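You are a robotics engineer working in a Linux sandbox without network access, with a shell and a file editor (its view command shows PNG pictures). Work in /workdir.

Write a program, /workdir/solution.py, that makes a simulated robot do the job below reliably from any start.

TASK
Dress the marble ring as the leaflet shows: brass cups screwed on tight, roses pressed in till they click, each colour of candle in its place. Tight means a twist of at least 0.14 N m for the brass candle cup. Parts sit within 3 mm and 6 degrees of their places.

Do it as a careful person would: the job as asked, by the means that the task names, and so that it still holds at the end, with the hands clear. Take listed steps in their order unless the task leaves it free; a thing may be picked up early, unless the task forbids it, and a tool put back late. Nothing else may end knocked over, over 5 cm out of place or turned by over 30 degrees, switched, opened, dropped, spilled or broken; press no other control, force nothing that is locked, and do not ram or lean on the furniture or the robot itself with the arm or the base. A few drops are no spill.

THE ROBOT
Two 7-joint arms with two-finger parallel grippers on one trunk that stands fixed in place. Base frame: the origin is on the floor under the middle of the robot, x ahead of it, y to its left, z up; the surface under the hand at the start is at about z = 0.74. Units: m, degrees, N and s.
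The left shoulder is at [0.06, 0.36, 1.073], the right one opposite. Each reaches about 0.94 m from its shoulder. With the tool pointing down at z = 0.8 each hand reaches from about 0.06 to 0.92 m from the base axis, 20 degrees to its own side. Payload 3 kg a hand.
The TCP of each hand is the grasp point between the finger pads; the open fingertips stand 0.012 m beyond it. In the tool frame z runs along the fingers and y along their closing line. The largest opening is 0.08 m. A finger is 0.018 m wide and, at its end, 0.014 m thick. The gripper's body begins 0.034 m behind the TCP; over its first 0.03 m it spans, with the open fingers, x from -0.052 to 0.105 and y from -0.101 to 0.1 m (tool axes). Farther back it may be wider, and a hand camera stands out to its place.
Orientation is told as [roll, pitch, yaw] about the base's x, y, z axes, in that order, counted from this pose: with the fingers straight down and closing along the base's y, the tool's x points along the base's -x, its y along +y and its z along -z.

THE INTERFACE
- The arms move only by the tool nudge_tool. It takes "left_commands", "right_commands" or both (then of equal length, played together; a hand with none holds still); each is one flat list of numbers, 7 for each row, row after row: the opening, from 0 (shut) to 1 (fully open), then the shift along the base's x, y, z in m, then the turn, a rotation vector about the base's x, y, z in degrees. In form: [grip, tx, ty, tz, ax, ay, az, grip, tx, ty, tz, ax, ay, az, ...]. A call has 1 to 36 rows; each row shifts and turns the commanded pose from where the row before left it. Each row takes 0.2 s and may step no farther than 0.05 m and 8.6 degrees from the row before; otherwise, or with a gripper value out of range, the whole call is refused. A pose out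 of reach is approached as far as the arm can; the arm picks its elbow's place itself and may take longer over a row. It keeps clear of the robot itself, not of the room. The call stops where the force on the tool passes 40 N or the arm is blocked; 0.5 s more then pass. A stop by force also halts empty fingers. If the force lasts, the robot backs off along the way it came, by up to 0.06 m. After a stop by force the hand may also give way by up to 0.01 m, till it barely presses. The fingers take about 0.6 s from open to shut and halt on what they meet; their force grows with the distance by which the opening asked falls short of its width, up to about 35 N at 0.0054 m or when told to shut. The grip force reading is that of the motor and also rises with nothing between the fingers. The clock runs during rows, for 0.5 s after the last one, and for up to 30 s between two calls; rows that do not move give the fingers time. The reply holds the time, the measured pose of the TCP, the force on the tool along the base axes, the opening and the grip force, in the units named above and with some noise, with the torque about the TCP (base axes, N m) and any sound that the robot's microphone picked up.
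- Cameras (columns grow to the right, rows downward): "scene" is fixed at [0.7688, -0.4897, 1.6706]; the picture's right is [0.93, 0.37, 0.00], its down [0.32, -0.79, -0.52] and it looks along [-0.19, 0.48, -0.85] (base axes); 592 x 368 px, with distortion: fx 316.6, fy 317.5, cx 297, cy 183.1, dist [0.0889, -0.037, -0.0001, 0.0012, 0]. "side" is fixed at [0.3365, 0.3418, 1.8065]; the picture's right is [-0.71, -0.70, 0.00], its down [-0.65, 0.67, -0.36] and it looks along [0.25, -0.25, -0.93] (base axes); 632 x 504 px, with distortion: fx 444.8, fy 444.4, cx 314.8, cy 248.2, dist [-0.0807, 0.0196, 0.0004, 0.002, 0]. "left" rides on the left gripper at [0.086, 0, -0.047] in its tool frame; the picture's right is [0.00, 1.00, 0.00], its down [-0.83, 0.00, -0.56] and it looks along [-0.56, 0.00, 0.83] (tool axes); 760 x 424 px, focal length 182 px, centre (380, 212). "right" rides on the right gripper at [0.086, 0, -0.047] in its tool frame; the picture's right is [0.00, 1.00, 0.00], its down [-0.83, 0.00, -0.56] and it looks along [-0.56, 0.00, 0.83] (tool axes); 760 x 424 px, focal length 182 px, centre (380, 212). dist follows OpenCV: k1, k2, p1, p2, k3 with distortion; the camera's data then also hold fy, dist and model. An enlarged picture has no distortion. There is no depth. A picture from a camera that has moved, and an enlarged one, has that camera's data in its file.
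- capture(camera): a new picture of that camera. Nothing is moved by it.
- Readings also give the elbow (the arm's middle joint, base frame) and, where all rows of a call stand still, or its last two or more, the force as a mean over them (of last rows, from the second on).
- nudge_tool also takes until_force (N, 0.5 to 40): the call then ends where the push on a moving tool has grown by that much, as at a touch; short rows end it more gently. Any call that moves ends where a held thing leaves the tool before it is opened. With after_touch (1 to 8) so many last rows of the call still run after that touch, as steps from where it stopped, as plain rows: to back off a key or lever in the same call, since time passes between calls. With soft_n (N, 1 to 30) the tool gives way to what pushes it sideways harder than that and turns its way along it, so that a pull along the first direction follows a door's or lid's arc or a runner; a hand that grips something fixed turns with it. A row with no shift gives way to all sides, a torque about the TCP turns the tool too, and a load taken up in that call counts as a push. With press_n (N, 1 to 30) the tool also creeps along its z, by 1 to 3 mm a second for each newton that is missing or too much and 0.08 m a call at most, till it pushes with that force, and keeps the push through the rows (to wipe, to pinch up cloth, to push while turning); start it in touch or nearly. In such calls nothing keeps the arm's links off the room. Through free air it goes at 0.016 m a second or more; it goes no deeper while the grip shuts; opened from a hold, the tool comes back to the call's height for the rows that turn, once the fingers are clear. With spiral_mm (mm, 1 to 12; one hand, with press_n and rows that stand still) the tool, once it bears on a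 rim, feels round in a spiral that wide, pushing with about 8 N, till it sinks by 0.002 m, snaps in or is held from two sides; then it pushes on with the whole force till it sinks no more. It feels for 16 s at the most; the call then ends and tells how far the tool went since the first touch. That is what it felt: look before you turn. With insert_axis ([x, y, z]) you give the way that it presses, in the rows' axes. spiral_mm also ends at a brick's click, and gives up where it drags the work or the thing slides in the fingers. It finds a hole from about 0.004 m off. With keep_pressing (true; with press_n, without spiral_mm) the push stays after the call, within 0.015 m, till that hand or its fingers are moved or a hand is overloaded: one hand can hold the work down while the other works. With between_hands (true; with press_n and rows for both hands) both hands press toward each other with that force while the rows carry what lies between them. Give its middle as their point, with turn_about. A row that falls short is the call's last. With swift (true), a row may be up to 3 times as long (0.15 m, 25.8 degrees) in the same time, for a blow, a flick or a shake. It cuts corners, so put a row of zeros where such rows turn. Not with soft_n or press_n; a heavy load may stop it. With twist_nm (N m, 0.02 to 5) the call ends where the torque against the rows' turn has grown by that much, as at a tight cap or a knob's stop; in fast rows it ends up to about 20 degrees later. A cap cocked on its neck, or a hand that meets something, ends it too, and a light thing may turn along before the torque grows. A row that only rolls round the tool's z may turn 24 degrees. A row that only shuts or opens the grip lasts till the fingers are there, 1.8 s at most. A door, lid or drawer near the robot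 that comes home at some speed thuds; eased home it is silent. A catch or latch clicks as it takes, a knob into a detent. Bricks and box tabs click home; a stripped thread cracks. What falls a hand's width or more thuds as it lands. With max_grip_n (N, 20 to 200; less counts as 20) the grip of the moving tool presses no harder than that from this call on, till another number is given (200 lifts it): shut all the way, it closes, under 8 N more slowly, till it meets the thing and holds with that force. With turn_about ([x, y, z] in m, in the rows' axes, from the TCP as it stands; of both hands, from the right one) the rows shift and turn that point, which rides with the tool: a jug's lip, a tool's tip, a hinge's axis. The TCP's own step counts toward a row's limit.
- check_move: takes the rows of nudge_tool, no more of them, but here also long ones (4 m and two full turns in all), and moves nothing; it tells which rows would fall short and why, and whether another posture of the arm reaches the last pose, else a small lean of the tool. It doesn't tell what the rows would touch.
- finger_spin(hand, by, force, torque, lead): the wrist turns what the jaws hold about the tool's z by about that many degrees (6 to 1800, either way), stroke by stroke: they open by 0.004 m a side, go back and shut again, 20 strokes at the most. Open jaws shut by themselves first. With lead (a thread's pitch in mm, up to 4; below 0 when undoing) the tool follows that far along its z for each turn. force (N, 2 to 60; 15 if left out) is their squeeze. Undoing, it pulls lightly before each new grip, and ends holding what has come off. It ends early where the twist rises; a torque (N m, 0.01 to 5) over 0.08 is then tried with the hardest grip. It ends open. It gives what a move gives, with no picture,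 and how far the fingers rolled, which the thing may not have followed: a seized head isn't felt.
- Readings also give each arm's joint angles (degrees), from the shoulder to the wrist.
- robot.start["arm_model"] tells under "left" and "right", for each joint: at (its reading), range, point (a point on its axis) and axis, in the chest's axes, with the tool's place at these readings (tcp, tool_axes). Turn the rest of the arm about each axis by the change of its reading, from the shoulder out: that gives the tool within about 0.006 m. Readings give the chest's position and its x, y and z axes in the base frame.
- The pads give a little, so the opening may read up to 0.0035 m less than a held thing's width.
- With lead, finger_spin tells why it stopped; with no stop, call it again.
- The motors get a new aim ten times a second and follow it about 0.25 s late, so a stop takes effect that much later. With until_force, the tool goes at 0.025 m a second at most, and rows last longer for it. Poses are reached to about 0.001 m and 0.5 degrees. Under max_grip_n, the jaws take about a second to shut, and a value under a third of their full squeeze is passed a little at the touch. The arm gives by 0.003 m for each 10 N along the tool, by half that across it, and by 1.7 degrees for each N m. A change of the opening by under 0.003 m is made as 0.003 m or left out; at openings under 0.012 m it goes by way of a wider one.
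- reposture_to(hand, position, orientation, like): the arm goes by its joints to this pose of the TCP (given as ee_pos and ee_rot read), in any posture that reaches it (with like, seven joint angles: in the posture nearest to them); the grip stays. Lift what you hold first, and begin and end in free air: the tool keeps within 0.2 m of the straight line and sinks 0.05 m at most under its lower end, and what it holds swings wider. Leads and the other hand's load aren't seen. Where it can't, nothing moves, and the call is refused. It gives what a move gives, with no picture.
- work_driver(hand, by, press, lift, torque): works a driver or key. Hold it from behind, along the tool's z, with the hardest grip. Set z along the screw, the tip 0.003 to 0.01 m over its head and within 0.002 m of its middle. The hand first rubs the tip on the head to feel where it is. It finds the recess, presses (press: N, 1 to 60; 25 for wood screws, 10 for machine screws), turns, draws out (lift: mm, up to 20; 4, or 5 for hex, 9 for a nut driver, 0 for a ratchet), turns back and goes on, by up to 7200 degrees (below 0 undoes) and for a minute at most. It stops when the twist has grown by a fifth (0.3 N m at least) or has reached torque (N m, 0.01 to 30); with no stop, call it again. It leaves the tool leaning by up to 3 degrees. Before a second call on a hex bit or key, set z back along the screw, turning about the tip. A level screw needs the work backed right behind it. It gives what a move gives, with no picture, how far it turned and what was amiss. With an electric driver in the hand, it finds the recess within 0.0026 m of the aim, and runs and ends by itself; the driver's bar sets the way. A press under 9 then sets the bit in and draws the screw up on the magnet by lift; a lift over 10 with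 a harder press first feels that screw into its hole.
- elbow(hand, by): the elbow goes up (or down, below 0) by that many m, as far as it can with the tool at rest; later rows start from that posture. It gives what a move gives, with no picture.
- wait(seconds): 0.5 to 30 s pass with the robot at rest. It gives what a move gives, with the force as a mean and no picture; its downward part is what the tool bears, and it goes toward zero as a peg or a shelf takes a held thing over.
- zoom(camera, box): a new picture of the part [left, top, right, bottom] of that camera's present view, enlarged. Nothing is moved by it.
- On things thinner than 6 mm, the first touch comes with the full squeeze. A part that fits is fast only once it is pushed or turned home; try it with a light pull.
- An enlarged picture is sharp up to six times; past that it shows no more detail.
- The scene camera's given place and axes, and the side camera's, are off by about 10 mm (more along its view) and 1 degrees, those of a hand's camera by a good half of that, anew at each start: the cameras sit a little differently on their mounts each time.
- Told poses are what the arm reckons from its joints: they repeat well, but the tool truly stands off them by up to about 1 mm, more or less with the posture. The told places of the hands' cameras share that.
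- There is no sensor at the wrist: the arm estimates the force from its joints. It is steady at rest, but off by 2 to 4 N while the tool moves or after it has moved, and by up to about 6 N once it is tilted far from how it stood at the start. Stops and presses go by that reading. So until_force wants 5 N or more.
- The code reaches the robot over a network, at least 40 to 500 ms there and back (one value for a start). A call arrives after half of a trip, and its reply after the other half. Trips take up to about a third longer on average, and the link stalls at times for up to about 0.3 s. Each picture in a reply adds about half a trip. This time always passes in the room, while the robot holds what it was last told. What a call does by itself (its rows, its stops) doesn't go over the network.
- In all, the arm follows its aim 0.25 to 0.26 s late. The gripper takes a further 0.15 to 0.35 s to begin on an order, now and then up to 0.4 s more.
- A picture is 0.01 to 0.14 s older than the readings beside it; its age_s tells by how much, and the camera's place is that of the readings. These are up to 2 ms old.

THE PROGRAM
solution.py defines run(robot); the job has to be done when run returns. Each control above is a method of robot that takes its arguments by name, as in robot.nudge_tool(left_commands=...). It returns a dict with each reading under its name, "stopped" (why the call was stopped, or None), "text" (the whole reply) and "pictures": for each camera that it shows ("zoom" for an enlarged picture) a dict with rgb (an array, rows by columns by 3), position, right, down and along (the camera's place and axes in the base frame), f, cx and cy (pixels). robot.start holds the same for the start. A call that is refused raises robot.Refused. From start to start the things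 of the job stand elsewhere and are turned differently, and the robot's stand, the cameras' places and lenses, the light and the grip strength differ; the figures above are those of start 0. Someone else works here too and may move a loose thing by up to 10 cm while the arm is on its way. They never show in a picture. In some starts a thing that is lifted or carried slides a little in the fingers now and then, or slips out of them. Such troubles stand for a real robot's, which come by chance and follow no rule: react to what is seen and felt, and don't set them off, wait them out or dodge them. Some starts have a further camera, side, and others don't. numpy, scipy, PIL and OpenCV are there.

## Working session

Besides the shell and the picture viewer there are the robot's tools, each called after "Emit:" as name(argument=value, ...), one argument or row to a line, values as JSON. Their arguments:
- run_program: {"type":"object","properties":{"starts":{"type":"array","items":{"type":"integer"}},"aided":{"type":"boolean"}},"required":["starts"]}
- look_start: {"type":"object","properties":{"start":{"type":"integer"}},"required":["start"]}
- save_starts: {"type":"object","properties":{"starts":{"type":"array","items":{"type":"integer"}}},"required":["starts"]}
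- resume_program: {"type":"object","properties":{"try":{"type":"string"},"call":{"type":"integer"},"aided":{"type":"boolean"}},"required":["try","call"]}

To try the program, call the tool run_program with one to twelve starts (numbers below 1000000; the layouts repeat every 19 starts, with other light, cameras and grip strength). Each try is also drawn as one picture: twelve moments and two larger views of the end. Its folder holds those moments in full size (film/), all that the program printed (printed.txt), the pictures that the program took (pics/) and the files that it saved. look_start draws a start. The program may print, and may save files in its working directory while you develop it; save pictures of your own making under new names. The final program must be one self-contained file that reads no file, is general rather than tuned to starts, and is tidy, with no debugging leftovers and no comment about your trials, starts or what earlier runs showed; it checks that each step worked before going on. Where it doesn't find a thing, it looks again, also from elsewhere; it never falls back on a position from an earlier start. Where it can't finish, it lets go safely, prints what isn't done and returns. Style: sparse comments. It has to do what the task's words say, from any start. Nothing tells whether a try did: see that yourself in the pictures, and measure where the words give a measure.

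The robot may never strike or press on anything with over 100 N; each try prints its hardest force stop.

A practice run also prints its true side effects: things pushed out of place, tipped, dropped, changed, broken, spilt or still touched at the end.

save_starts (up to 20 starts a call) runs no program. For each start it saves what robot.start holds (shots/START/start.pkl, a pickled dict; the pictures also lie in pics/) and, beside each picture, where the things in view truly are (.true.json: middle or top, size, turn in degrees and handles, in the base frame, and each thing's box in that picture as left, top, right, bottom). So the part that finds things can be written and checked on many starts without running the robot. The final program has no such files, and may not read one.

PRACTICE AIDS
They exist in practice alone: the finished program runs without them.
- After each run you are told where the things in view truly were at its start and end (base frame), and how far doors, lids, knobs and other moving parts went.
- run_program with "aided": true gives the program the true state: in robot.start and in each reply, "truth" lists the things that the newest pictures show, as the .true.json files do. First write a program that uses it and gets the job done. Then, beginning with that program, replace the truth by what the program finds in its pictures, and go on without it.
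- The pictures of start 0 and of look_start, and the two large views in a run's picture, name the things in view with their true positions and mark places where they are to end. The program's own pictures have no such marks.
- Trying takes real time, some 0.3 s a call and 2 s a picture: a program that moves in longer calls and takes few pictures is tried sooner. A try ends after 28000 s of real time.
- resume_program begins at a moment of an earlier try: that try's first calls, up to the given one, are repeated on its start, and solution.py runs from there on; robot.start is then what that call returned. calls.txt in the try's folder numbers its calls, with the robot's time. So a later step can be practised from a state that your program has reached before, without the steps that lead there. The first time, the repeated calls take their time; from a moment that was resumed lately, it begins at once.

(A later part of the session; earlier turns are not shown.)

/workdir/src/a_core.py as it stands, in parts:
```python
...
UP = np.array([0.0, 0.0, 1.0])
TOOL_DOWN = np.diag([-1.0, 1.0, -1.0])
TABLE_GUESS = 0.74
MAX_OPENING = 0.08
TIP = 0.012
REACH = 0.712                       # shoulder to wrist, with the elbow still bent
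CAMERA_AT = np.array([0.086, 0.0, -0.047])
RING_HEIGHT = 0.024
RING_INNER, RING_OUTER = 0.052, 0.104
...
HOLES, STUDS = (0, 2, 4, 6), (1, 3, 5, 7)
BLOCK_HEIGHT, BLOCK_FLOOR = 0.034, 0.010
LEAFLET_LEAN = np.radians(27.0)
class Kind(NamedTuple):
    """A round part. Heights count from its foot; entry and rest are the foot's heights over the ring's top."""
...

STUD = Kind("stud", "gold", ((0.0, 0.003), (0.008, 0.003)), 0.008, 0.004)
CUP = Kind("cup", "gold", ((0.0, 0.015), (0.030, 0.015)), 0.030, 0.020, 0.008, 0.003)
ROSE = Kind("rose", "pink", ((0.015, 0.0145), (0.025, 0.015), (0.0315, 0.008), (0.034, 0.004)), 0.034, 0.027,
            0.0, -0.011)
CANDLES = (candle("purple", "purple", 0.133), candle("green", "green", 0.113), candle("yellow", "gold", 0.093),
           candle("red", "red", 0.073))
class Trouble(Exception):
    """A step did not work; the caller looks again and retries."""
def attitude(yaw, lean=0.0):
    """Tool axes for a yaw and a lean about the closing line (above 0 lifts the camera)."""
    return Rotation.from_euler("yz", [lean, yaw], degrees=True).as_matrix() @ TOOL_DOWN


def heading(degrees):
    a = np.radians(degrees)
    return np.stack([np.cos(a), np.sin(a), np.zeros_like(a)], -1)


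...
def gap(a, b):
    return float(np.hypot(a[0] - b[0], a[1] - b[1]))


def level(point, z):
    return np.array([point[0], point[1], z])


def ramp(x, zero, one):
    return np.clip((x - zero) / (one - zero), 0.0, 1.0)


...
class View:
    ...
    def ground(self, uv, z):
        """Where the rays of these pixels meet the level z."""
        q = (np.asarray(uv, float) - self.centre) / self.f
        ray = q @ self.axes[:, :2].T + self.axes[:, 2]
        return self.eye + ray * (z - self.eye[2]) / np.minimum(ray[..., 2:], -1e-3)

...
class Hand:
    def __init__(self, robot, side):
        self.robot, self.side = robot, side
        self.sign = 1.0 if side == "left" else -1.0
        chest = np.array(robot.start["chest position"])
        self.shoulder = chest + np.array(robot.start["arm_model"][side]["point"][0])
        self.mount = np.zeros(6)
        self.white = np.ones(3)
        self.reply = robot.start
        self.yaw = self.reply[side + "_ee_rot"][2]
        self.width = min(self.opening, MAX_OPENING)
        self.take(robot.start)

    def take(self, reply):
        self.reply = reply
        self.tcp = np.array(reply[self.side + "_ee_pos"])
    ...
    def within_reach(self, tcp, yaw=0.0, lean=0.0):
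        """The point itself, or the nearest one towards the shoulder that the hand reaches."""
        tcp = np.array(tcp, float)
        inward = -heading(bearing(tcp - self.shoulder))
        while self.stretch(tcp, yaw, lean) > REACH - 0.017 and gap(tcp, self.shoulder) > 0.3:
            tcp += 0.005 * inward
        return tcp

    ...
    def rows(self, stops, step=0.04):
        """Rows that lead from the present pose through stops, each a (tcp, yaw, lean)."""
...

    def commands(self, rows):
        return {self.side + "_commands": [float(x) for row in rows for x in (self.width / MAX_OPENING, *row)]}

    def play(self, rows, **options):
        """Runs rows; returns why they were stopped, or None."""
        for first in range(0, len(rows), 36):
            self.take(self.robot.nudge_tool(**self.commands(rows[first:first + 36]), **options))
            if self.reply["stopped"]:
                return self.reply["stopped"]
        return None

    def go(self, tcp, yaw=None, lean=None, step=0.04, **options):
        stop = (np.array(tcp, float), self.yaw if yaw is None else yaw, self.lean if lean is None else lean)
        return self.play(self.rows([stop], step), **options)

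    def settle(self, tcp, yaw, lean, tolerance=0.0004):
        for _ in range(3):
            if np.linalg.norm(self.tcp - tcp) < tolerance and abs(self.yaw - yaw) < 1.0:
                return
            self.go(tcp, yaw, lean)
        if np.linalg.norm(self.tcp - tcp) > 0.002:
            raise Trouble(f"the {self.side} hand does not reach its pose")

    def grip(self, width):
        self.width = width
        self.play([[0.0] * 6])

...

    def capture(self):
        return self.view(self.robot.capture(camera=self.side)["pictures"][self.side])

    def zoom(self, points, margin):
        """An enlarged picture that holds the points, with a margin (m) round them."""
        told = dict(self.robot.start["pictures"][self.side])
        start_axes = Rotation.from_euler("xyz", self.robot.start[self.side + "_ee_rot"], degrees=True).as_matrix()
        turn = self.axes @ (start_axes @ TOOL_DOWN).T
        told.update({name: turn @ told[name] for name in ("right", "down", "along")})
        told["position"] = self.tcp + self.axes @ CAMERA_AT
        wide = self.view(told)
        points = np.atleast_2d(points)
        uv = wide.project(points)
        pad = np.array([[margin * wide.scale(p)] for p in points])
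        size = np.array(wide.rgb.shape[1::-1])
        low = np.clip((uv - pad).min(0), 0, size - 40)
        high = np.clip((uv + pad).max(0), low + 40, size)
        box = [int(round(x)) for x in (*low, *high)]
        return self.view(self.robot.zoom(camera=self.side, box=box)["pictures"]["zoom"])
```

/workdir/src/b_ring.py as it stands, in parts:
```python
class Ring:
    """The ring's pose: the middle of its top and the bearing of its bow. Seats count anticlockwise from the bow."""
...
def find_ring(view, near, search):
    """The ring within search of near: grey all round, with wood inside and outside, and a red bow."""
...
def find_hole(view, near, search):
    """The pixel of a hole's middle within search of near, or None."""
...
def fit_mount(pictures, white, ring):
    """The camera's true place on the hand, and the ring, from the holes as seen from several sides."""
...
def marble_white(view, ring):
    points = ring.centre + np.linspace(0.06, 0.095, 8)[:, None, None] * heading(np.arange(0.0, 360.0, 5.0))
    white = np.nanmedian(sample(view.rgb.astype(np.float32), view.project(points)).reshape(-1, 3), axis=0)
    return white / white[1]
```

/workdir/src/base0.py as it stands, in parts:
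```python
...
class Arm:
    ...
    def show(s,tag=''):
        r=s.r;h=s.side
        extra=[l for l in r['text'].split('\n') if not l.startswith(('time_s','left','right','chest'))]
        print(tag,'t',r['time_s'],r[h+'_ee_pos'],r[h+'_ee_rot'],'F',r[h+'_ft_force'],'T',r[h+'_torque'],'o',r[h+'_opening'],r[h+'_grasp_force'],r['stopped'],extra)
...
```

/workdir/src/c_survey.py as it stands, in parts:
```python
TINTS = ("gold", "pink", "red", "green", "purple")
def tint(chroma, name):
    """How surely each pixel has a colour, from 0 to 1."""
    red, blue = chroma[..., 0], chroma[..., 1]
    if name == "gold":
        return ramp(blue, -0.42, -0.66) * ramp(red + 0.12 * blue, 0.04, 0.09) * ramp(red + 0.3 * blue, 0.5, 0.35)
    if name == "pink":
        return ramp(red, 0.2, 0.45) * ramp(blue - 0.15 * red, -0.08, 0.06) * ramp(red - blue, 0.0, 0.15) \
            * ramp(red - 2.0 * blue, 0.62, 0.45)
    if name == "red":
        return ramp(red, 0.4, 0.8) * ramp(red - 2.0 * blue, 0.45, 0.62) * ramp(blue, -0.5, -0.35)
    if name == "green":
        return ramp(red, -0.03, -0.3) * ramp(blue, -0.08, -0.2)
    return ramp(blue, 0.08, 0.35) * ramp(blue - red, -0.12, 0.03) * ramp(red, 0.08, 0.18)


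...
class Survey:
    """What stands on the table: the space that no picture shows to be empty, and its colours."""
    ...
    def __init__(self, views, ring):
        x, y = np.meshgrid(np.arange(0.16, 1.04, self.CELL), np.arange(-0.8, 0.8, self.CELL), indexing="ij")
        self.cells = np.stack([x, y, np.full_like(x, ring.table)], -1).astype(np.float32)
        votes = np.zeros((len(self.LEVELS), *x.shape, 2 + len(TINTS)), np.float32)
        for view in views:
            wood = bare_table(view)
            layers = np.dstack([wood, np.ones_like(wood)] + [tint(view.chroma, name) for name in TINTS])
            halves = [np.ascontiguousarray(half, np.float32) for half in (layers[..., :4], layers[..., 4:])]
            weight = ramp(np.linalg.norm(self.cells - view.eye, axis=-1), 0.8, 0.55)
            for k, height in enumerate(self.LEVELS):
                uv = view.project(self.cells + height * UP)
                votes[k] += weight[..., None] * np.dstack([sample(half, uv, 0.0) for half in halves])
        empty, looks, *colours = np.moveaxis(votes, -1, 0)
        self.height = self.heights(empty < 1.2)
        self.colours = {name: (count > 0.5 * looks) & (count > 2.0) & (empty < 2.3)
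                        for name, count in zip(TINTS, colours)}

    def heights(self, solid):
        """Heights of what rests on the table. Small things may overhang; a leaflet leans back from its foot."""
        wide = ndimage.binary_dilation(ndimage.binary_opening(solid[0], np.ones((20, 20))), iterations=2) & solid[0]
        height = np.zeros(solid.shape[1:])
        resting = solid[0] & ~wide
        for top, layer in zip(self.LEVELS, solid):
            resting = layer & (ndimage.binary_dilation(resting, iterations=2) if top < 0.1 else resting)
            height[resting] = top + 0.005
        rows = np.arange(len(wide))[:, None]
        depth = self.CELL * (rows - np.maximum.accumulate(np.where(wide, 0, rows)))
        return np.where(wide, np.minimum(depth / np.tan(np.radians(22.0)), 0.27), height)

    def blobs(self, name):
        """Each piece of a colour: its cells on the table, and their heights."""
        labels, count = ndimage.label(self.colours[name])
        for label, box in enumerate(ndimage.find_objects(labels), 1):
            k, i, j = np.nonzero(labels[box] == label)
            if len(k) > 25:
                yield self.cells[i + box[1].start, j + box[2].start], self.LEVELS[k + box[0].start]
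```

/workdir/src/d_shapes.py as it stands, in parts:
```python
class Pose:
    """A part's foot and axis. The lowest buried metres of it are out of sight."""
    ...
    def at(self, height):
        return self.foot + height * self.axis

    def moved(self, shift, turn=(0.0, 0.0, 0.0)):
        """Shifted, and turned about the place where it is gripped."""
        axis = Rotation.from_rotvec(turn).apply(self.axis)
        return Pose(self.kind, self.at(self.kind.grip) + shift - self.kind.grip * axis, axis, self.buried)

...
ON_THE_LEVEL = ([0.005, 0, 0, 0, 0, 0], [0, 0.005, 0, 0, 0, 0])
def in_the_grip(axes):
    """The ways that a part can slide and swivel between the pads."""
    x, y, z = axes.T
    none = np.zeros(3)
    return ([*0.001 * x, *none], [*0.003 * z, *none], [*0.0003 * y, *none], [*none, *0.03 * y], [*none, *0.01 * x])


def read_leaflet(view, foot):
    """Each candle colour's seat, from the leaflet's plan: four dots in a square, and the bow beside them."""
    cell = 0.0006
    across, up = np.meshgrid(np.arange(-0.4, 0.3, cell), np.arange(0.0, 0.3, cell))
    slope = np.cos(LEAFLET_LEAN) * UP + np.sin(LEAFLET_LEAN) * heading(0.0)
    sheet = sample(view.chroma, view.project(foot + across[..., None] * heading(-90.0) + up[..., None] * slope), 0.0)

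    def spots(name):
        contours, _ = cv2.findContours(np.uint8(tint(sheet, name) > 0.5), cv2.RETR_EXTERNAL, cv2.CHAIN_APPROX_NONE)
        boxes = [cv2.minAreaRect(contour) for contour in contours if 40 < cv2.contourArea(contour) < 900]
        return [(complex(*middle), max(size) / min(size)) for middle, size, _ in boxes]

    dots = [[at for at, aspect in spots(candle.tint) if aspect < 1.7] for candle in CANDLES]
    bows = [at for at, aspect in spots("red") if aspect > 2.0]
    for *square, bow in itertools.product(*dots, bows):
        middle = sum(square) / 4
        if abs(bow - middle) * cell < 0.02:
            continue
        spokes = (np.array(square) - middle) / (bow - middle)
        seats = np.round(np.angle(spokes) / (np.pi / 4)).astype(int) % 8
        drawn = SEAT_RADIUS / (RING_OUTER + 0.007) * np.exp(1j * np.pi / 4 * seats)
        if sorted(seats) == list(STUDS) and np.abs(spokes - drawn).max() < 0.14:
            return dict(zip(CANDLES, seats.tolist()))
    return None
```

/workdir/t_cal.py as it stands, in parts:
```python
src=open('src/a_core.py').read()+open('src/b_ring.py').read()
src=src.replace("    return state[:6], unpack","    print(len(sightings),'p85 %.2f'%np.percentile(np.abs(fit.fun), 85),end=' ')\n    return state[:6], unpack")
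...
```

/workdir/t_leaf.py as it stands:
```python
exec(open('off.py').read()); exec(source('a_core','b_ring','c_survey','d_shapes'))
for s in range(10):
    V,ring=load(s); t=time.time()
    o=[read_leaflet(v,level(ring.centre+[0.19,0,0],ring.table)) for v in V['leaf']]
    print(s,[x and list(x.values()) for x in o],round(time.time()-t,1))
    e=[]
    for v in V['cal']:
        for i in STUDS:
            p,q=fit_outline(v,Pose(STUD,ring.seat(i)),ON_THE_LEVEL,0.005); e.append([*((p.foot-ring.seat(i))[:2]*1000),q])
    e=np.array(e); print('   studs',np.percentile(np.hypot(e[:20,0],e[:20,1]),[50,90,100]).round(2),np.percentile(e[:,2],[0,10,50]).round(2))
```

View /workdir/v/a.png

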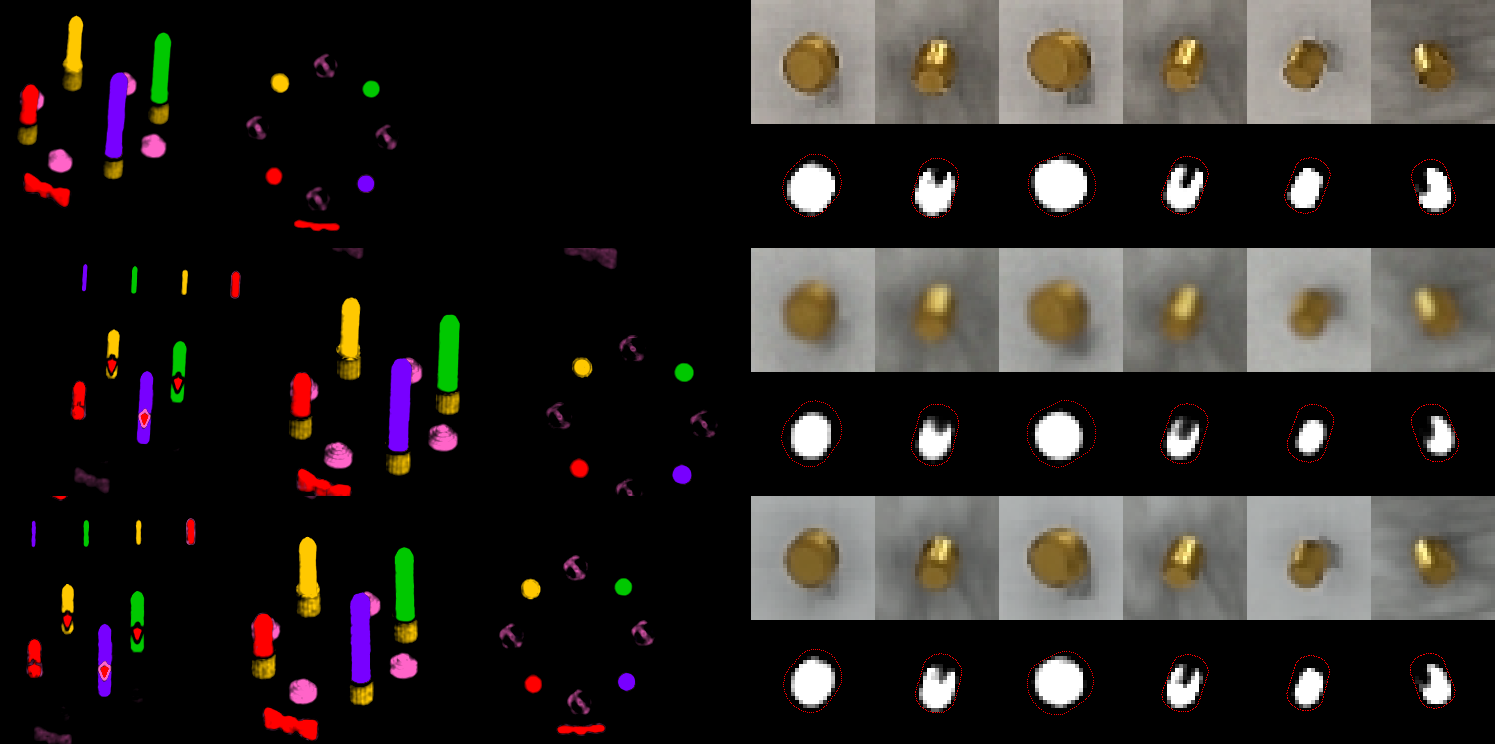

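```bash
cd /workdir; python - <<'E'
s=open('src/d_shapes.py').read()
s=s.replace("np.arange(0.0, 0.3, cell))","np.arange(-0.08, 0.28, cell))")
open('src/d_shapes.py','w').write(s)
s=open('src/a_core.py').read()
s=s.replace('STUD = Kind("stud", "gold"','STUD = Kind("stud", "warm"')
open('src/a_core.py','w').write(s)
s=open('src/c_survey.py').read()
s=s.replace('''    if name == "pink":''','''    if name == "warm":
        return ramp(blue, -0.18, -0.42)
    if name == "pink":''')
s=s.replace('''        self.height = self.heights(empty < 1.2)
        self.colours = {name: (count > 0.5 * looks) & (count > 2.0) & (empty < 2.3)
                        for name, count in zip(TINTS, colours)}
''','''        self.height, wide = self.heights(empty < 1.2)
        self.parts = [part for name, count in zip(TINTS, colours)
                      for part in self.find_parts(name, (count > 0.5 * looks) & (count > 2.0) & (empty < 2.3))]
        self.height[self.near(ring.centre, RING_OUTER + 0.016) & ~wide] = 0.0
        for part in self.parts:
            if part.buried:
                close = self.near(part.foot, 0.075) & ~wide
                self.height[close] = np.minimum(self.height[close], BLOCK_HEIGHT + 0.004)
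            else:
                self.height[self.near(part.foot, part.kind.width / 2 + 0.012) & ~wide] = 0.0

    def near(self, point, radius):
        return np.hypot(self.cells[..., 0] - point[0], self.cells[..., 1] - point[1]) < radius
''')
s=s.replace("return np.where(wide, np.minimum(depth / np.tan(np.radians(22.0)), 0.27), height)","return np.where(wide, np.minimum(depth / np.tan(0.85 * LEAFLET_LEAN), 0.27), height), wide")
s=s[:s.index("    def blobs")]
s+='''    def find_parts(self, name, coloured):
        labels, _ = ndimage.label(coloured)
        for label, box in enumerate(ndimage.find_objects(labels), 1):
            k, i, j = np.nonzero(labels[box] == label)
            if not 50 < len(k) < 400:
                continue
            points, heights = self.cells[i + box[1].start, j + box[2].start], self.LEVELS[k + box[0].start]
            middle = points.mean(0).astype(float)
            length = 4 * np.sqrt(np.linalg.eigvalsh(np.cov(points[:, :2].T))[1])
            for kind in (CUP, ROSE, *CANDLES):
                if kind.tint != name or length > 0.05:
                    continue
                if kind in CANDLES and np.ptp(heights) > 0.045:
                    in_block = heights.min() > 0.018
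                    yield Pose(kind, middle + in_block * BLOCK_FLOOR * UP, UP, in_block * (BLOCK_HEIGHT - BLOCK_FLOOR))
                elif kind not in CANDLES and heights.max() < 0.055:
                    yield Pose(kind, middle)
'''
open('src/c_survey.py','w').write(s)
E
cat > src/e_job.py <<'E'


def hand_points(width):
    """Points on the underside of the hand, in the tool frame."""
    def slab(xs, ys, z):
        return [(x, y, z) for x in xs for y in ys]

    across = np.linspace(-0.101, 0.101, 21)
    points = slab((-0.022, 0.0, 0.022), across, -0.034) + slab((-0.037, -0.052), (-0.017, 0.0, 0.017), -0.044)
    points += slab(np.linspace(0.03, 0.106, 7), (-0.018, 0.0, 0.018), -0.049)
    points += [(x, y, -0.09) for x, y, _ in 0.06 * heading(np.arange(0.0, 360.0, 20.0))]
    for outward, z in ((0.0, TIP), (0.007, TIP), (0.014, TIP), (0.02, -0.005), (0.026, -0.014)):
        points += slab((-0.009, 0.0, 0.009), (-width / 2 - outward, width / 2 + outward), z)
    return np.array(points)


class Stance(NamedTuple):
    """How a hand stands at a place: its yaw, how far it can turn on from there, and how awkward that is."""
    cost: float
    yaw: float
    span: float = 0.0


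class Job:
    def __init__(self, robot):
        self.robot = robot
        self.hands = [Hand(robot, "left"), Hand(robot, "right")]
        self.ring = self.survey = self.candle_seats = None
        self.loose = []
        self.seated = set()

    # Finding things

    def park(self, hand):
        home = np.array([0.35, 0.45 * hand.sign, 1.05])
        if np.linalg.norm(hand.tcp - home) > 0.01:
            self.fly(hand, home, 0.0)

    def use(self, hand):
        for other in self.hands:
            if other is not hand:
                self.park(other)

    def fly(self, hand, goal, yaw, lean=0.0):
        """Goes to a pose over the top of everything."""
        self.cross(hand, hand.within_reach(goal, yaw, lean), yaw, lean, TABLE_GUESS + 0.22)

    def cross(self, hand, goal, yaw, lean, z):
        stops = [(level(hand.tcp, z), hand.yaw, hand.lean)] * 2 if hand.tcp[2] < z - 0.005 else []
        if goal[2] < z - 0.005:
            stops += [(level(goal, z), yaw, lean)] * 2
        stopped = hand.play(hand.rows(stops + [(goal, yaw, lean)]))
        if stopped:
            raise Trouble(f"the {hand.side} hand was stopped on its way: {stopped}")

    def look_down(self, hand, point, yaw, back, height):
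        eye = point - back * heading(yaw) + height * UP
        self.fly(hand, eye - attitude(yaw) @ CAMERA_AT, yaw)

    def seek_ring(self, hand):
        """The ring, roughly, as seen from above it."""
        middle = np.array([0.6, 0.0, TABLE_GUESS + RING_HEIGHT])
        near = self.ring.centre if self.ring else middle
        ring = find_ring(hand.capture(), near, 0.3)
        for x, y in ((0.0, 0.0), (-0.1, 0.15), (-0.1, -0.15), (0.1, 0.15), (0.1, -0.15)):
            self.look_down(hand, ring.centre if ring else near + [x, y, 0.0], 0.0, 0.11, 0.32)
            above, ring = ring, find_ring(hand.capture(), near, 0.3)
            if above and ring and gap(above.centre, ring.centre) < 0.04:
                return ring
        raise Trouble("the ring is not seen")

    def calibrate(self, hand):
        ring = self.seek_ring(hand)
        pictures = [hand.zoom(ring.rim, 0.015).picture]
        hand.white = marble_white(hand.view(pictures[0]), ring)
        for yaw, back, height in ((0, 0.08, 0.22), (-90, 0.07, 0.22), (-180, 0.07, 0.24), (-90, 0.11, 0.32)):
            self.look_down(hand, ring.centre, yaw * hand.sign, back, height)
            pictures.append(hand.zoom(ring.rim, 0.012).picture)
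        hand.mount, found = fit_mount(pictures, hand.white, ring)
        hand.raise_camera(ring.centre[2] - found.centre[2])
        self.ring = Ring(level(found.centre, ring.centre[2]), found.bow)

    def gauge_height(self):
        """The pictures leave the table's height open; a light touch on the marble settles it."""
        spots = [(hand, self.ring.seat(seat) + TIP * UP) for hand in self.hands for seat in HOLES]
        stance, hand, spot = min(((self.stance(hand, spot, 0.0), hand, spot) for hand, spot in spots),
                                 key=lambda option: option[0].cost + option[1].stretch(option[2]))
        self.use(hand)
        hand.width = 0.0
        self.travel(hand, spot + 0.03 * UP, stance.yaw)
        touched = hand.go(spot - 0.025 * UP, step=0.002, until_force=5)
        rise = hand.tcp[2] - spot[2] - 0.0003
        hand.go(hand.tcp + 0.05 * UP)
        if not touched:
            raise Trouble("the ring's top was not felt")
        for each in self.hands:
            each.raise_camera(rise)
        for point in (self.ring.centre, *(part.foot for part in self.loose)):
            point[2] += rise

    def find_ring_again(self, hand):
        ring = self.seek_ring(hand)
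        view = hand.zoom(ring.rim, 0.015)
        self.ring = fit_ring(view, ring, self.seated)

    def take_survey(self):
        views = []
        for hand in self.hands:
            self.use(hand)
            hand.width = MAX_OPENING
            for x, y, yaw in ((-0.25, 0.42, 0), (-0.25, 0.12, 0), (-0.03, 0.14, 0), (0.1, 0.14, -180),
                              (0.1, 0.42, -180), (-0.03, 0.42, 0)):
                self.fly(hand, self.ring.centre + [x, y * hand.sign, 0.266], yaw * hand.sign)
                views.append(hand.capture())
        self.survey = Survey(views, self.ring)
        self.loose = [part for part in self.survey.parts if gap(part.foot, self.ring.centre) > RING_OUTER]

    def study_leaflet(self):
        foot = level(self.ring.centre + [0.19, 0.0, 0.0], self.ring.table)
        for (x, y), hand in itertools.product(((-0.02, 0.05), (-0.1, 0.15)), self.hands[::-1]):
            self.use(hand)
            self.fly(hand, self.ring.centre + [x, y * hand.sign, 0.28], 0.0, -15.0)
            for side in (-0.1, 0.1):
                corners = [foot + [0.05, side + reach, 0.09] for reach in (-0.22, 0.22)]
                self.candle_seats = read_leaflet(hand.zoom(corners, 0.05), foot)
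                if self.candle_seats:
                    return
        raise Trouble("the leaflet's plan cannot be read")

    # Room for the hands

    def placed(self, kind, seat):
        rest = {CUP: 0.0, ROSE: -0.012}.get(kind, kind.rest)
        return Pose(kind, self.ring.seat(seat) + rest * UP)

    def heights(self, without=None):
        survey, height = self.survey, self.survey.height.copy()
        height[survey.near(self.ring.centre, RING_OUTER + 0.002)] = RING_HEIGHT - 0.006
        for turn in (-13.0, 0.0, 13.0):
            height[survey.near(self.ring.centre + RING_OUTER * heading(self.ring.bow + turn), 0.016)] = 0.02
        for part in self.loose + [self.placed(*entry) for entry in self.seated]:
            if part is not without:
                close = survey.near(part.foot, part.kind.width / 2 + 0.003)
                height[close] = np.maximum(height[close], part.at(part.kind.height)[2] - self.ring.table)
        return height

    def clearance(self, height, points):
        """The level distance from each point to the nearest thing that is as high."""
        cells = (points[..., :2] - self.survey.cells[0, 0, :2]) / Survey.CELL
        low = np.maximum(cells.reshape(-1, 2).min(0).astype(int) - 12, 0)
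        high = cells.reshape(-1, 2).max(0).astype(int) + 13
        crop = height[low[0]:high[0], low[1]:high[1]]
        levels = np.arange(0.0, 0.3, 0.004)
        stack = np.array([cv2.distanceTransform(np.uint8(crop <= z), cv2.DIST_L2, 5) for z in levels])
        layer = np.clip((points[..., 2] - self.ring.table - 0.003) // 0.004, 0, len(levels) - 1)
        where = np.array([layer, cells[..., 0] - low[0], cells[..., 1] - low[1]])
        return ndimage.map_coordinates(np.minimum(stack, 12.0), where, order=1, mode="nearest") * Survey.CELL

    def stance(self, hand, tcp, width, without=None, turning=False):
        """The best yaw for a hand at a place."""
        stretch = hand.stretch(tcp)
        if stretch > REACH:
            return Stance(np.inf, 0.0)
        height = self.heights(without)
        yaws = hand.yaws(tcp)
        axes = np.array([attitude(yaw) for yaw in yaws]).transpose(0, 2, 1)
        room = self.clearance(height, tcp + hand_points(width) @ axes).min(1)
        sight = self.clearance(height, tcp + np.linspace([0.0, 0.0, TIP], CAMERA_AT, 9)[2:] @ axes).min(1)
        cost = 10 * ramp(room, 0.03, 0.0) ** 2 + 0.7 * ramp(sight, 0.015, 0.0) + np.abs(yaws) / 400
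        cost += 3 * ramp(stretch, 0.68, REACH) + 2 * ramp(hand.sign * tcp[1], 0.0, -0.4)
        cost[room < 0.004] = np.inf
        spans = np.zeros_like(yaws)
        if turning:
            free = room >= min(0.02, 0.7 * room.max())
            for k in range(1, len(yaws)):
                spans[k] = min(spans[k - 1] + yaws[k] - yaws[k - 1], 150.0) * (free[k] and free[k - 1])
            cost += np.where(spans >= 20.0, 150.0 / (spans + 1.0), np.inf)
        best = cost.argmin()
        return Stance(cost[best], yaws[best], spans[best])

    def travel(self, hand, goal, yaw, hang=TIP, without=None):
        """Goes up, across and down to goal, just high enough to clear what lies on the way."""
        way = (goal - hand.tcp)[:2]
        offsets = self.survey.cells[..., :2] - hand.tcp[:2]
        along = np.clip(offsets @ way / max(way @ way, 1e-9), 0.0, 1.0)
        distance = np.linalg.norm(offsets - along[..., None] * way, axis=-1)
        height = self.heights(without)
        lowest = max(height[distance < 0.06].max(initial=0.073) + hang, height[distance < 0.125].max() - 0.034)
        self.cross(hand, goal, yaw, 0.0, self.ring.table + lowest + 0.02)

    # Handling

    def sight(self, hand, part, search):
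        view = hand.zoom([part.foot, part.at(part.kind.height)], part.kind.width / 2 + search + 0.006)
        pose, share = fit_outline(view, part, ON_THE_LEVEL, search)
        if share < 0.45:
            raise Trouble(f"the {part.kind.name} is not where it was")
        return pose

    def held(self, hand, kind):
        """The pose of the part between the pads."""
        if abs(hand.opening - kind.width) > 0.004:
            raise Trouble(f"the {kind.name} is not in the hand")
        guess = Pose(kind, hand.tcp - kind.grip * UP)
        view = hand.zoom([guess.foot, guess.at(kind.height)], kind.width / 2 + 0.012)
        pose, share = fit_outline(view, guess, in_the_grip(hand.axes), 0.008)
        if share < 0.35:
            raise Trouble(f"the {kind.name} sits askew in the hand")
        return pose

    def pick(self, hand, part, yaw):
        kind = part.kind
        hand.width = kind.width + 0.018
        self.travel(hand, part.at(kind.grip + 0.09), yaw)
        seen = self.sight(hand, part, 0.008)
        hand.go(seen.at(kind.height + TIP + 0.004))
        if hand.go(seen.at(kind.grip), step=0.005, until_force=8):
            raise Trouble(f"something is in the way of the {kind.name}")
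        seen = self.sight(hand, seen, 0.005)
        hand.settle(seen.at(kind.grip), yaw, 0.0)
        hand.grip(0.0)
        self.loose.remove(part)
        if abs(hand.opening - kind.width) > 0.004:
            raise Trouble(f"the {kind.name} was not gripped")
        if hand.go(hand.tcp + (part.buried + 0.015) * UP, step=0.012):
            raise Trouble(f"the {kind.name} did not come up")

    def aim(self, hand, kind, seat):
        """The middle of a seat, on the level of the ring's top, as seen from close by; or None."""
        expected = self.ring.seat(seat)
        if kind is ROSE:
            view = hand.zoom(expected, 0.022)
            pixel = find_hole(view, expected, 0.01)
            return None if pixel is None else view.ground(pixel, expected[2])
        try:
            return self.sight(hand, Pose(STUD if kind is CUP else CUP, expected), 0.01).foot
        except Trouble:
            return None

    def seat_stance(self, hand, kind, seat):
        tcp = self.ring.seat(seat) + (kind.rest + kind.grip) * UP
        return self.stance(hand, tcp, kind.width + 0.016, turning=kind is CUP)

    def insert(self, hand, kind, seat):
        """Lowers the held part into its seat; returns the stance and the seat's place."""
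        for _ in range(4):
            stance = self.seat_stance(hand, kind, seat)
            if stance.cost == np.inf:
                raise Trouble(f"there is no room for the hand at the {kind.name}'s seat")
            hover = self.ring.seat(seat) + (kind.entry + kind.grip + 0.045) * UP
            if gap(hover, hand.tcp) < 0.012 and abs(stance.yaw - hand.yaw) < 3.0:
                hand.go(hover)
            else:
                self.travel(hand, hover, stance.yaw, kind.grip)
            target = self.aim(hand, kind, seat)
            if target is None:
                self.find_ring_again(hand)
                continue
            lead = hand.tcp - self.held(hand, kind).foot
            above = target + lead + (kind.entry + 0.004) * UP
            if hand.go(above, step=0.02):
                raise Trouble(f"the {kind.name} was lost over the ring")
            hand.settle(above, stance.yaw, 0.0)
            hand.go(target + lead + (kind.rest - 0.004) * UP, step=0.002, until_force=6)
            if kind is CUP or (hand.tcp - lead - target)[2] > kind.rest + 0.004:
                hand.play([[0.0] * 6] * 5, press_n=8, spiral_mm=4)
            if abs(hand.opening - kind.width) > 0.004:
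                raise Trouble(f"the {kind.name} was lost over the ring")
            if (hand.tcp - lead - target)[2] < kind.rest + 0.003:
                return stance, target
            hand.go(hand.tcp + 0.02 * UP, step=0.01)
        raise Trouble(f"the {kind.name} does not go into its seat")

    def screw(self, hand, stance):
        """Turns the cup until it twice in a row resists the set torque without giving."""
        turned = firm = 0
        while firm < 2:
            if turned > 1800:
                raise Trouble("the cup does not get tight")
            if hand.yaw - (stance.yaw - stance.span) < min(stance.span, 60.0) - 1.0:
                hand.play(hand.rolls(stance.yaw))
            by = hand.yaw - (stance.yaw - stance.span)
            reply = hand.take(self.robot.finger_spin(hand=hand.side, by=by, force=20, torque=0.25, lead=1.0))
            hand.width = CUP.width + 0.016
            rolled = abs(reply["fingers rolled"])
            firm = firm + 1 if reply["stopped"] and "twist" in reply["stopped"] and rolled < 10 else 0
            turned += max(rolled, 10)

    def press(self, hand):
        for force in (20, 26, 30):
            hand.play([[0.0] * 6] * 10, press_n=force)
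            if "snap" in hand.reply["text"] or "click" in hand.reply["text"]:
                return
        raise Trouble("the rose did not click")

    def let_go(self, hand, kind):
        for _ in range(3):
            if hand.force[2] > 5.0:
                hand.go(hand.tcp + 0.0002 * min(hand.force[2], 25.0) * UP - hand.tcp * 0)
        hand.grip(kind.width + 0.016)
        hand.go(hand.tcp + (kind.height - kind.grip + 0.05) * UP, step=0.02)

    def fit(self, hand, kind, seat):
        stance, target = self.insert(hand, kind, seat)
        if kind is CUP:
            self.screw(hand, stance)
        elif kind is ROSE:
            self.press(hand)
        self.let_go(hand, kind)
        self.sight(hand, self.placed(kind, seat).moved(target - self.ring.seat(seat)), 0.006)
        self.seated.add((kind, seat))

    def hand_over(self, hand, kind):
        """Puts the held part where both hands reach it."""
        def awkward(tcp):
            return max(each.stretch(tcp) for each in self.hands)

        if kind is CUP:
            points = self.survey.cells[::3, ::3].reshape(-1, 3).astype(float)
            points = points[(points[:, 0] > 0.38) & (points[:, 0] < 0.7) & (np.abs(points[:, 1]) < 0.2)]
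            points[:, 2] = self.ring.table
            room = self.clearance(self.heights(), points)
            spot = points[(room - 0.1 * np.abs(points[:, 1]) - 0.05 * np.abs(points[:, 0] - 0.45)).argmax()]
            stance = self.stance(hand, spot + kind.grip * UP, kind.width + 0.016)
            self.travel(hand, spot + (kind.grip + 0.012) * UP, stance.yaw, kind.grip)
            hand.go(spot + (kind.grip - 0.006) * UP, step=0.002, until_force=6)
        else:
            free = [seat for seat in (HOLES if kind is ROSE else STUDS) if not self.taken(kind, seat)]
            _, target = self.insert(hand, kind, min(free, key=lambda seat: awkward(self.ring.seat(seat))))
            spot = target + kind.rest * UP
        self.let_go(hand, kind)
        self.loose.append(Pose(kind, spot, UP, 0.0 if kind is CUP else kind.entry - kind.rest))

    def taken(self, kind, seat):
        return any((other, seat) in self.seated for other in (CANDLES if kind in CANDLES else [kind]))

    def advance(self, kind, seats):
        """Shares out the loose parts among the seats, and brings one of them to the farthest seat."""
        parts = [part for part in self.loose if part.kind is kind]
        if not parts:
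            raise Trouble(f"no loose {kind.name} is seen")
        picks = [[self.stance(hand, part.at(kind.grip), kind.width + 0.018, part) for hand in self.hands]
                 for part in parts]
        pick_cost = np.array([[stance.cost for stance in row] for row in picks])
        seat_cost = np.array([[self.seat_stance(hand, kind, seat).cost for hand in self.hands] for seat in seats])
        direct = pick_cost[:, None] + seat_cost
        shared = pick_cost.min(1)[:, None] + seat_cost.min(1) + 6.0
        cost = np.minimum(direct.min(2), shared)
        pairs = [pair for pair in zip(*linear_sum_assignment(np.minimum(cost, 1e3))) if cost[pair] < np.inf]
        if not pairs:
            raise Trouble(f"no {kind.name} can be reached")
        i, j = max(pairs, key=lambda pair: self.ring.seat(seats[pair[1]])[0])
        passing = shared[i, j] < direct[i, j].min()
        choice = (pick_cost[i] if passing else direct[i, j]).argmin()
        hand = self.hands[choice]
        self.use(hand)
        self.pick(hand, parts[i], picks[i][choice].yaw)
        if passing:
            self.hand_over(hand, kind)
        else:
            self.fit(hand, kind, seats[j])

    def recover(self):
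        for hand in self.hands:
            hand.grip(max(hand.width, hand.opening + 0.016) if hand.width == 0.0 else hand.width)
            self.park(hand)
        self.take_survey()

    def fill(self, kind, seats):
        for _ in range(2 * len(seats) + 5):
            try:
                self.advance(kind, [seat for seat in seats if (kind, seat) not in self.seated])
            except Trouble as trouble:
                print(f"{trouble}; looking again")
                self.recover()
            if all((kind, seat) in self.seated for seat in seats):
                return
        raise Trouble(f"a {kind.name} could not be fitted")

    def dress(self):
        for hand in self.hands:
            self.use(hand)
            self.calibrate(hand)
        self.study_leaflet()
        self.take_survey()
        self.gauge_height()
        self.fill(CUP, STUDS)
        self.fill(ROSE, HOLES)
        for kind in CANDLES:
            self.fill(kind, [self.candle_seats[kind]])


def run(robot):
    job = Job(robot)
    try:
        job.dress()
        print("The ring is dressed.")
    except Trouble as trouble:
        print(f"Not finished: {trouble}.")
    for hand in job.hands:
        job.park(hand)
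E
python - <<'E'
s=open('/workdir/src/a_core.py').read()
s=s.replace('''    def commands(self, rows):''','''    def rolls(self, yaw):
        count = int(abs(yaw - self.yaw) // 22.0) + 1
        return [[0.0, 0.0, 0.0, 0.0, 0.0, (yaw - self.yaw) / count]] * count

    def commands(self, rows):''')
s=s.replace('''    def capture(self):''','''    def raise_camera(self, rise):
        """Corrects the camera's place along the fingers."""
        told = self.robot.start["pictures"][self.side]
        self.mount[:3] -= rise * np.array([told[name] @ self.start_axes[:, 2] for name in ("right", "down", "along")])

    def capture(self):''')
s=s.replace('''        start_axes = Rotation.from_euler("xyz", self.robot.start[self.side + "_ee_rot"], degrees=True).as_matrix()
        turn = self.axes @ (start_axes @ TOOL_DOWN).T
''','''        turn = self.axes @ self.start_axes.T
''')
s=s.replace('''        self.reply = robot.start
        self.yaw = self.reply[side + "_ee_rot"][2]
        self.width = min(self.opening, MAX_OPENING)
        self.take(robot.start)
''','''        self.take(robot.start)
        self.start_axes = self.axes
        self.width = min(self.opening, MAX_OPENING)
''')
open('/workdir/src/a_core.py','w').write(s)
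s=open('/workdir/src/b_ring.py').read()
s+='''

def fit_ring(view, ring, seated):
    """The ring's pose from its open holes and its cups; the rough pose where too few of them show."""
    seen = {}
    for seat in range(8):
        if (CUP, seat) in seated:
            pose, share = fit_outline(view, Pose(CUP, ring.seat(seat)), ON_THE_LEVEL, 0.015)
            if share > 0.4:
                seen[seat] = pose.foot
        elif seat in HOLES and (ROSE, seat) not in seated:
            pixel = find_hole(view, ring.seat(seat), 0.015)
            if pixel is not None:
                seen[seat] = view.ground(pixel, ring.centre[2])
    if len(seen) < 2:
        return ring

    def unpack(x):
        return Ring(ring.centre + [x[0], x[1], 0.0], ring.bow + np.degrees(x[2]))

    return unpack(least_squares(lambda x: (unpack(x).seat(list(seen)) - list(seen.values())).ravel(), np.zeros(3),
                                loss="cauchy", f_scale=0.001).x)
'''
open('/workdir/src/b_ring.py','w').write(s)
E
cat > src/z_debug.py <<'E'


import pickle as _pk, traceback as _tb, builtins as _bi
_LOG = open('o.txt', 'w', buffering=1); _FITS = []; _ST = {'t': 0, 'truth': {}, 'n': 0}
def _log(*a): _bi.print('%3d %4.0f' % (_ST['n'], _ST['t']), *a, file=_LOG)
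def print(*a): _log('PRINT', *a); _bi.print(str(a[0])[:150])
def _r(x, n=1): return (np.array(x) * 1000).round(n).tolist()
def _truth(name, p):
    c = [t for t in _ST.get('now', []) if name in t['name'].replace('dinner ', '').replace('candle cup', 'cup')]
    return min(c, key=lambda t: gap(t['centre'], p)) if c else None
class _Spy:
    def __init__(s, robot): s.robot = robot; s.start = robot.start; s.Refused = robot.Refused
    def __getattr__(s, name):
        def call(**k):
            r = getattr(s.robot, name)(**k); _ST['n'] += 1; _ST['t'] = r.get('time_s', _ST['t'])
            if r.get('truth'):
                _ST['now'] = r['truth']
            side = k.get('hand') or k.get('camera') or ('left' if 'left_commands' in k else 'right')
            opts = {a: (round(b, 1) if isinstance(b, float) else b) for a, b in k.items() if not a.endswith('commands') and a not in ('hand', 'camera', 'box', 'lead', 'force')}
            extra = [l[:110] for l in r['text'].split('\n') if not l.startswith(('time_s', 'left', 'right', 'chest', 'fingers rolled', 'strokes', 'stopped')) and l.strip()]
            if name not in ('zoom', 'capture') and (opts or r['stopped'] or extra):
                _log('  ', name[:5], side[0], opts, _r(r[side + '_ee_pos']), r[side + '_ee_rot'], 'F', r[side + '_ft_force'], 'o', r[side + '_opening'], r.get('fingers rolled', ''), (r['stopped'] or '')[:70], extra or '')
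            return r
        return call
_fit0 = fit_outline
def fit_outline(view, pose, freedoms, search):
    p, q = _fit0(view, pose, freedoms, search)
    t = _truth(pose.kind.name, p.foot)
    _FITS.append(dict(n=_ST['n'], picture={k: v for k, v in view.picture.items() if k != 'rgb'}, eye=view.eye, axes=view.axes, white=view.white, kind=pose.kind.name, guess=(pose.foot, pose.axis, pose.buried), fit=(p.foot, p.axis), share=q, freedoms=np.array(freedoms), search=search, truth=t))
    _log('fit', pose.kind.name, 'held' if len(freedoms) == 5 else '', 'q %.2f' % q, 'moved', _r(p.foot - pose.foot), 'tilt %.1f' % np.degrees(np.arccos(min(1, p.axis[2]))),
         ('err', _r(p.at(p.kind.height / 2) - t['centre']), t['tilt']) if t else '')
    return p, q
def _wrap(name, show):
    f = getattr(Job, name)
    def g(self, *a, **k):
        try: out = f(self, *a, **k)
        except Trouble as e: _log(name, 'TROUBLE', e); raise
        _log(name, show(self, a, out)); return out
    setattr(Job, name, g)
_wrap('calibrate', lambda s, a, o: (a[0].side, _r(a[0].mount), _r(s.ring.centre), round(s.ring.bow, 1)))
_wrap('gauge_height', lambda s, a, o: _r(s.ring.centre))
_wrap('find_ring_again', lambda s, a, o: (_r(s.ring.centre), round(s.ring.bow, 1)))
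_wrap('study_leaflet', lambda s, a, o: list(s.candle_seats.values()))
_wrap('take_survey', lambda s, a, o: [(p.kind.name[:4], _r(p.foot, 0), round(float(p.axis[2]), 1)) for p in s.loose])
_wrap('pick', lambda s, a, o: (a[0].side, a[1].kind.name, _r(a[1].foot, 0), round(a[2]), a[0].opening))
_wrap('aim', lambda s, a, o: (a[2], None if o is None else _r(o - s.ring.seat(a[2]))))
_wrap('insert', lambda s, a, o: (a[2], np.round(o[0], 1).tolist()))
_wrap('fit', lambda s, a, o: ('DONE', a[1].name, a[2]))
_wrap('hand_over', lambda s, a, o: _r(s.loose[-1].foot))
_run0 = run
def run(robot):
    try: _run0(_Spy(robot))
    except Exception: _log(_tb.format_exc()); raise
    finally: _pk.dump(_FITS, open('fits.pkl', 'wb'))
E
cat > mk.sh <<'E'
cd /workdir/src; cat a_core.py b_ring.py c_survey.py d_shapes.py e_job.py $1 > ../solution.py; cd ..; python -m py_compile solution.py && wc -l solution.py
E
sh mk.sh z_debug.py; python t_leaf.py | tr '\n' ' '
```

```text
1081 solution.py
0 [None, [1, 3, 5, 7], None, [1, 3, 5, 7]] 0.3    studs [0.37 0.65 0.83] [0.37 0.51 1.  ] 1 [None, [1, 3, 5, 7], None, [1, 3, 5, 7]] 0.3    studs [0.42 2.19 2.8 ] [0.38 0.53 0.97] 2 [None, [1, 3, 5, 7], None, [1, 3, 5, 7]] 0.3    studs [0.34 1.04 2.43] [0.42 0.59 1.  ] 3 [None, [1, 3, 5, 7], None, [1, 3, 5, 7]] 0.3    studs [0.32 0.88 2.19] [0.33 0.69 0.99] 4 [None, [1, 3, 5, 7], None, [1, 3, 5, 7]] 0.3    studs [0.31 1.03 2.52] [0.36 0.48 0.93] 5 [None, [1, 3, 5, 7], None, [1, 3, 5, 7]] 0.3    studs [0.43 0.77 1.06] [0.43 0.47 1.  ] 6 [None, [1, 3, 5, 7], None, [1, 3, 5, 7]] 0.3    studs [0.48 0.75 0.93] [0.52 0.73 1.  ] 7 [None, [1, 3, 5, 7], None, [1, 3, 5, 7]] 0.3    studs [0.36 0.74 0.98] [0.4  0.67 1.  ] 8 [None, [1, 3, 5, 7], None, [1, 3, 5, 7]] 0.3    studs [0.31 0.83 0.91] [0.48 0.78 1.  ] 9 [None, [1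, 3, 5, 7], None, [1, 3, 5, 7]] 0.3    studs [0.36 0.85 1.11] [0.48 0.49 1.  ] 
```

Emit:
run_program(
  starts=[0],
  aided=true,
)

```text
start 0: the program ran to its end; ended at 1556 s after 593 calls; force stops 0; side effects: none; picture: runs/013_start0/film.png
truly, at the start (base frame, m): red dinner candle middle [0.488, -0.057, 0.776], turned -133.0 degrees; yellow dinner candle middle [0.666, -0.12, 0.796], turned -72.0 degrees; green dinner candle middle [0.717, -0.28, 0.806], turned -72.0 degrees; purple dinner candle middle [0.683, -0.173, 0.816], turned -72.0 degrees; brass candle cup middle [0.654, 0.186, 0.755], turned 174.0 degrees; brass candle cup middle [0.657, 0.341, 0.755], turned -123.0 degrees; brass candle cup middle [0.649, -0.386, 0.755], turned -143.0 degrees; brass candle cup middle [0.818, -0.275, 0.755], turned 80.0 degrees; pink wax rose middle [0.721, 0.507, 0.757], turned 48.0 degrees; pink wax rose middle [0.659, 0.434, 0.757], turned 80.0 degrees; pink wax rose middle [0.502, 0.197, 0.757], turned 166.0 degrees; pink wax rose middle [0.615, 0.26, 0.757], turned -11.0 degrees; candle block middle [0.692, -0.2, 0.757], turned -72.0 degrees; rose rack middle [0.73, 0.3, 0.75], turned -90.0 degrees; yellow wax cake wedge middle [0.625, -0.465, 0.763], turned 110.0 degrees; marble ring middle [0.684, 0.04, 0.756], turned -90.0 degrees
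truly, at the end (base frame, m): red dinner candle middle [0.488, -0.057, 0.776], turned -133.0 degrees; yellow dinner candle middle [0.666, -0.121, 0.796], turned -72.0 degrees; green dinner candle middle [0.717, -0.281, 0.806], turned -72.0 degrees; purple dinner candle middle [0.691, -0.08, 0.767], turned -98.0 degrees; brass candle cup middle [0.741, 0.087, 0.779], turned -151.0 degrees; brass candle cup middle [0.628, -0.02, 0.779], turned -144.0 degrees; brass candle cup middle [0.631, 0.09, 0.779], turned 18.0 degrees; brass candle cup middle [0.738, -0.023, 0.779], turned 141.0 degrees; pink wax rose middle [0.763, 0.032, 0.769], turned -38.0 degrees; pink wax rose middle [0.607, 0.036, 0.769], turned -12.0 degrees; pink wax rose middle [0.687, 0.112, 0.769], turned 161.0 degrees; pink wax rose middle [0.683, -0.044, 0.769], turned 12.0 degrees; yellow wax cake wedge middle [0.625, -0.465, 0.763], turned 110.0 degrees; pink wax cake wedge middle [0.62, -0.565, 0.763], turned 80.0 degrees
the purple candle does not go into its seat; looking again
no loose purple candle is seen; looking again
no loose purple candle is seen; looking again
no loose purple candle is seen; looking again
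no loose purple candle is seen; looking again
no loose purple candle is seen; looking again
no loose purple candle is seen; looking again
Not finished: a purple candle could not be fitted.
```

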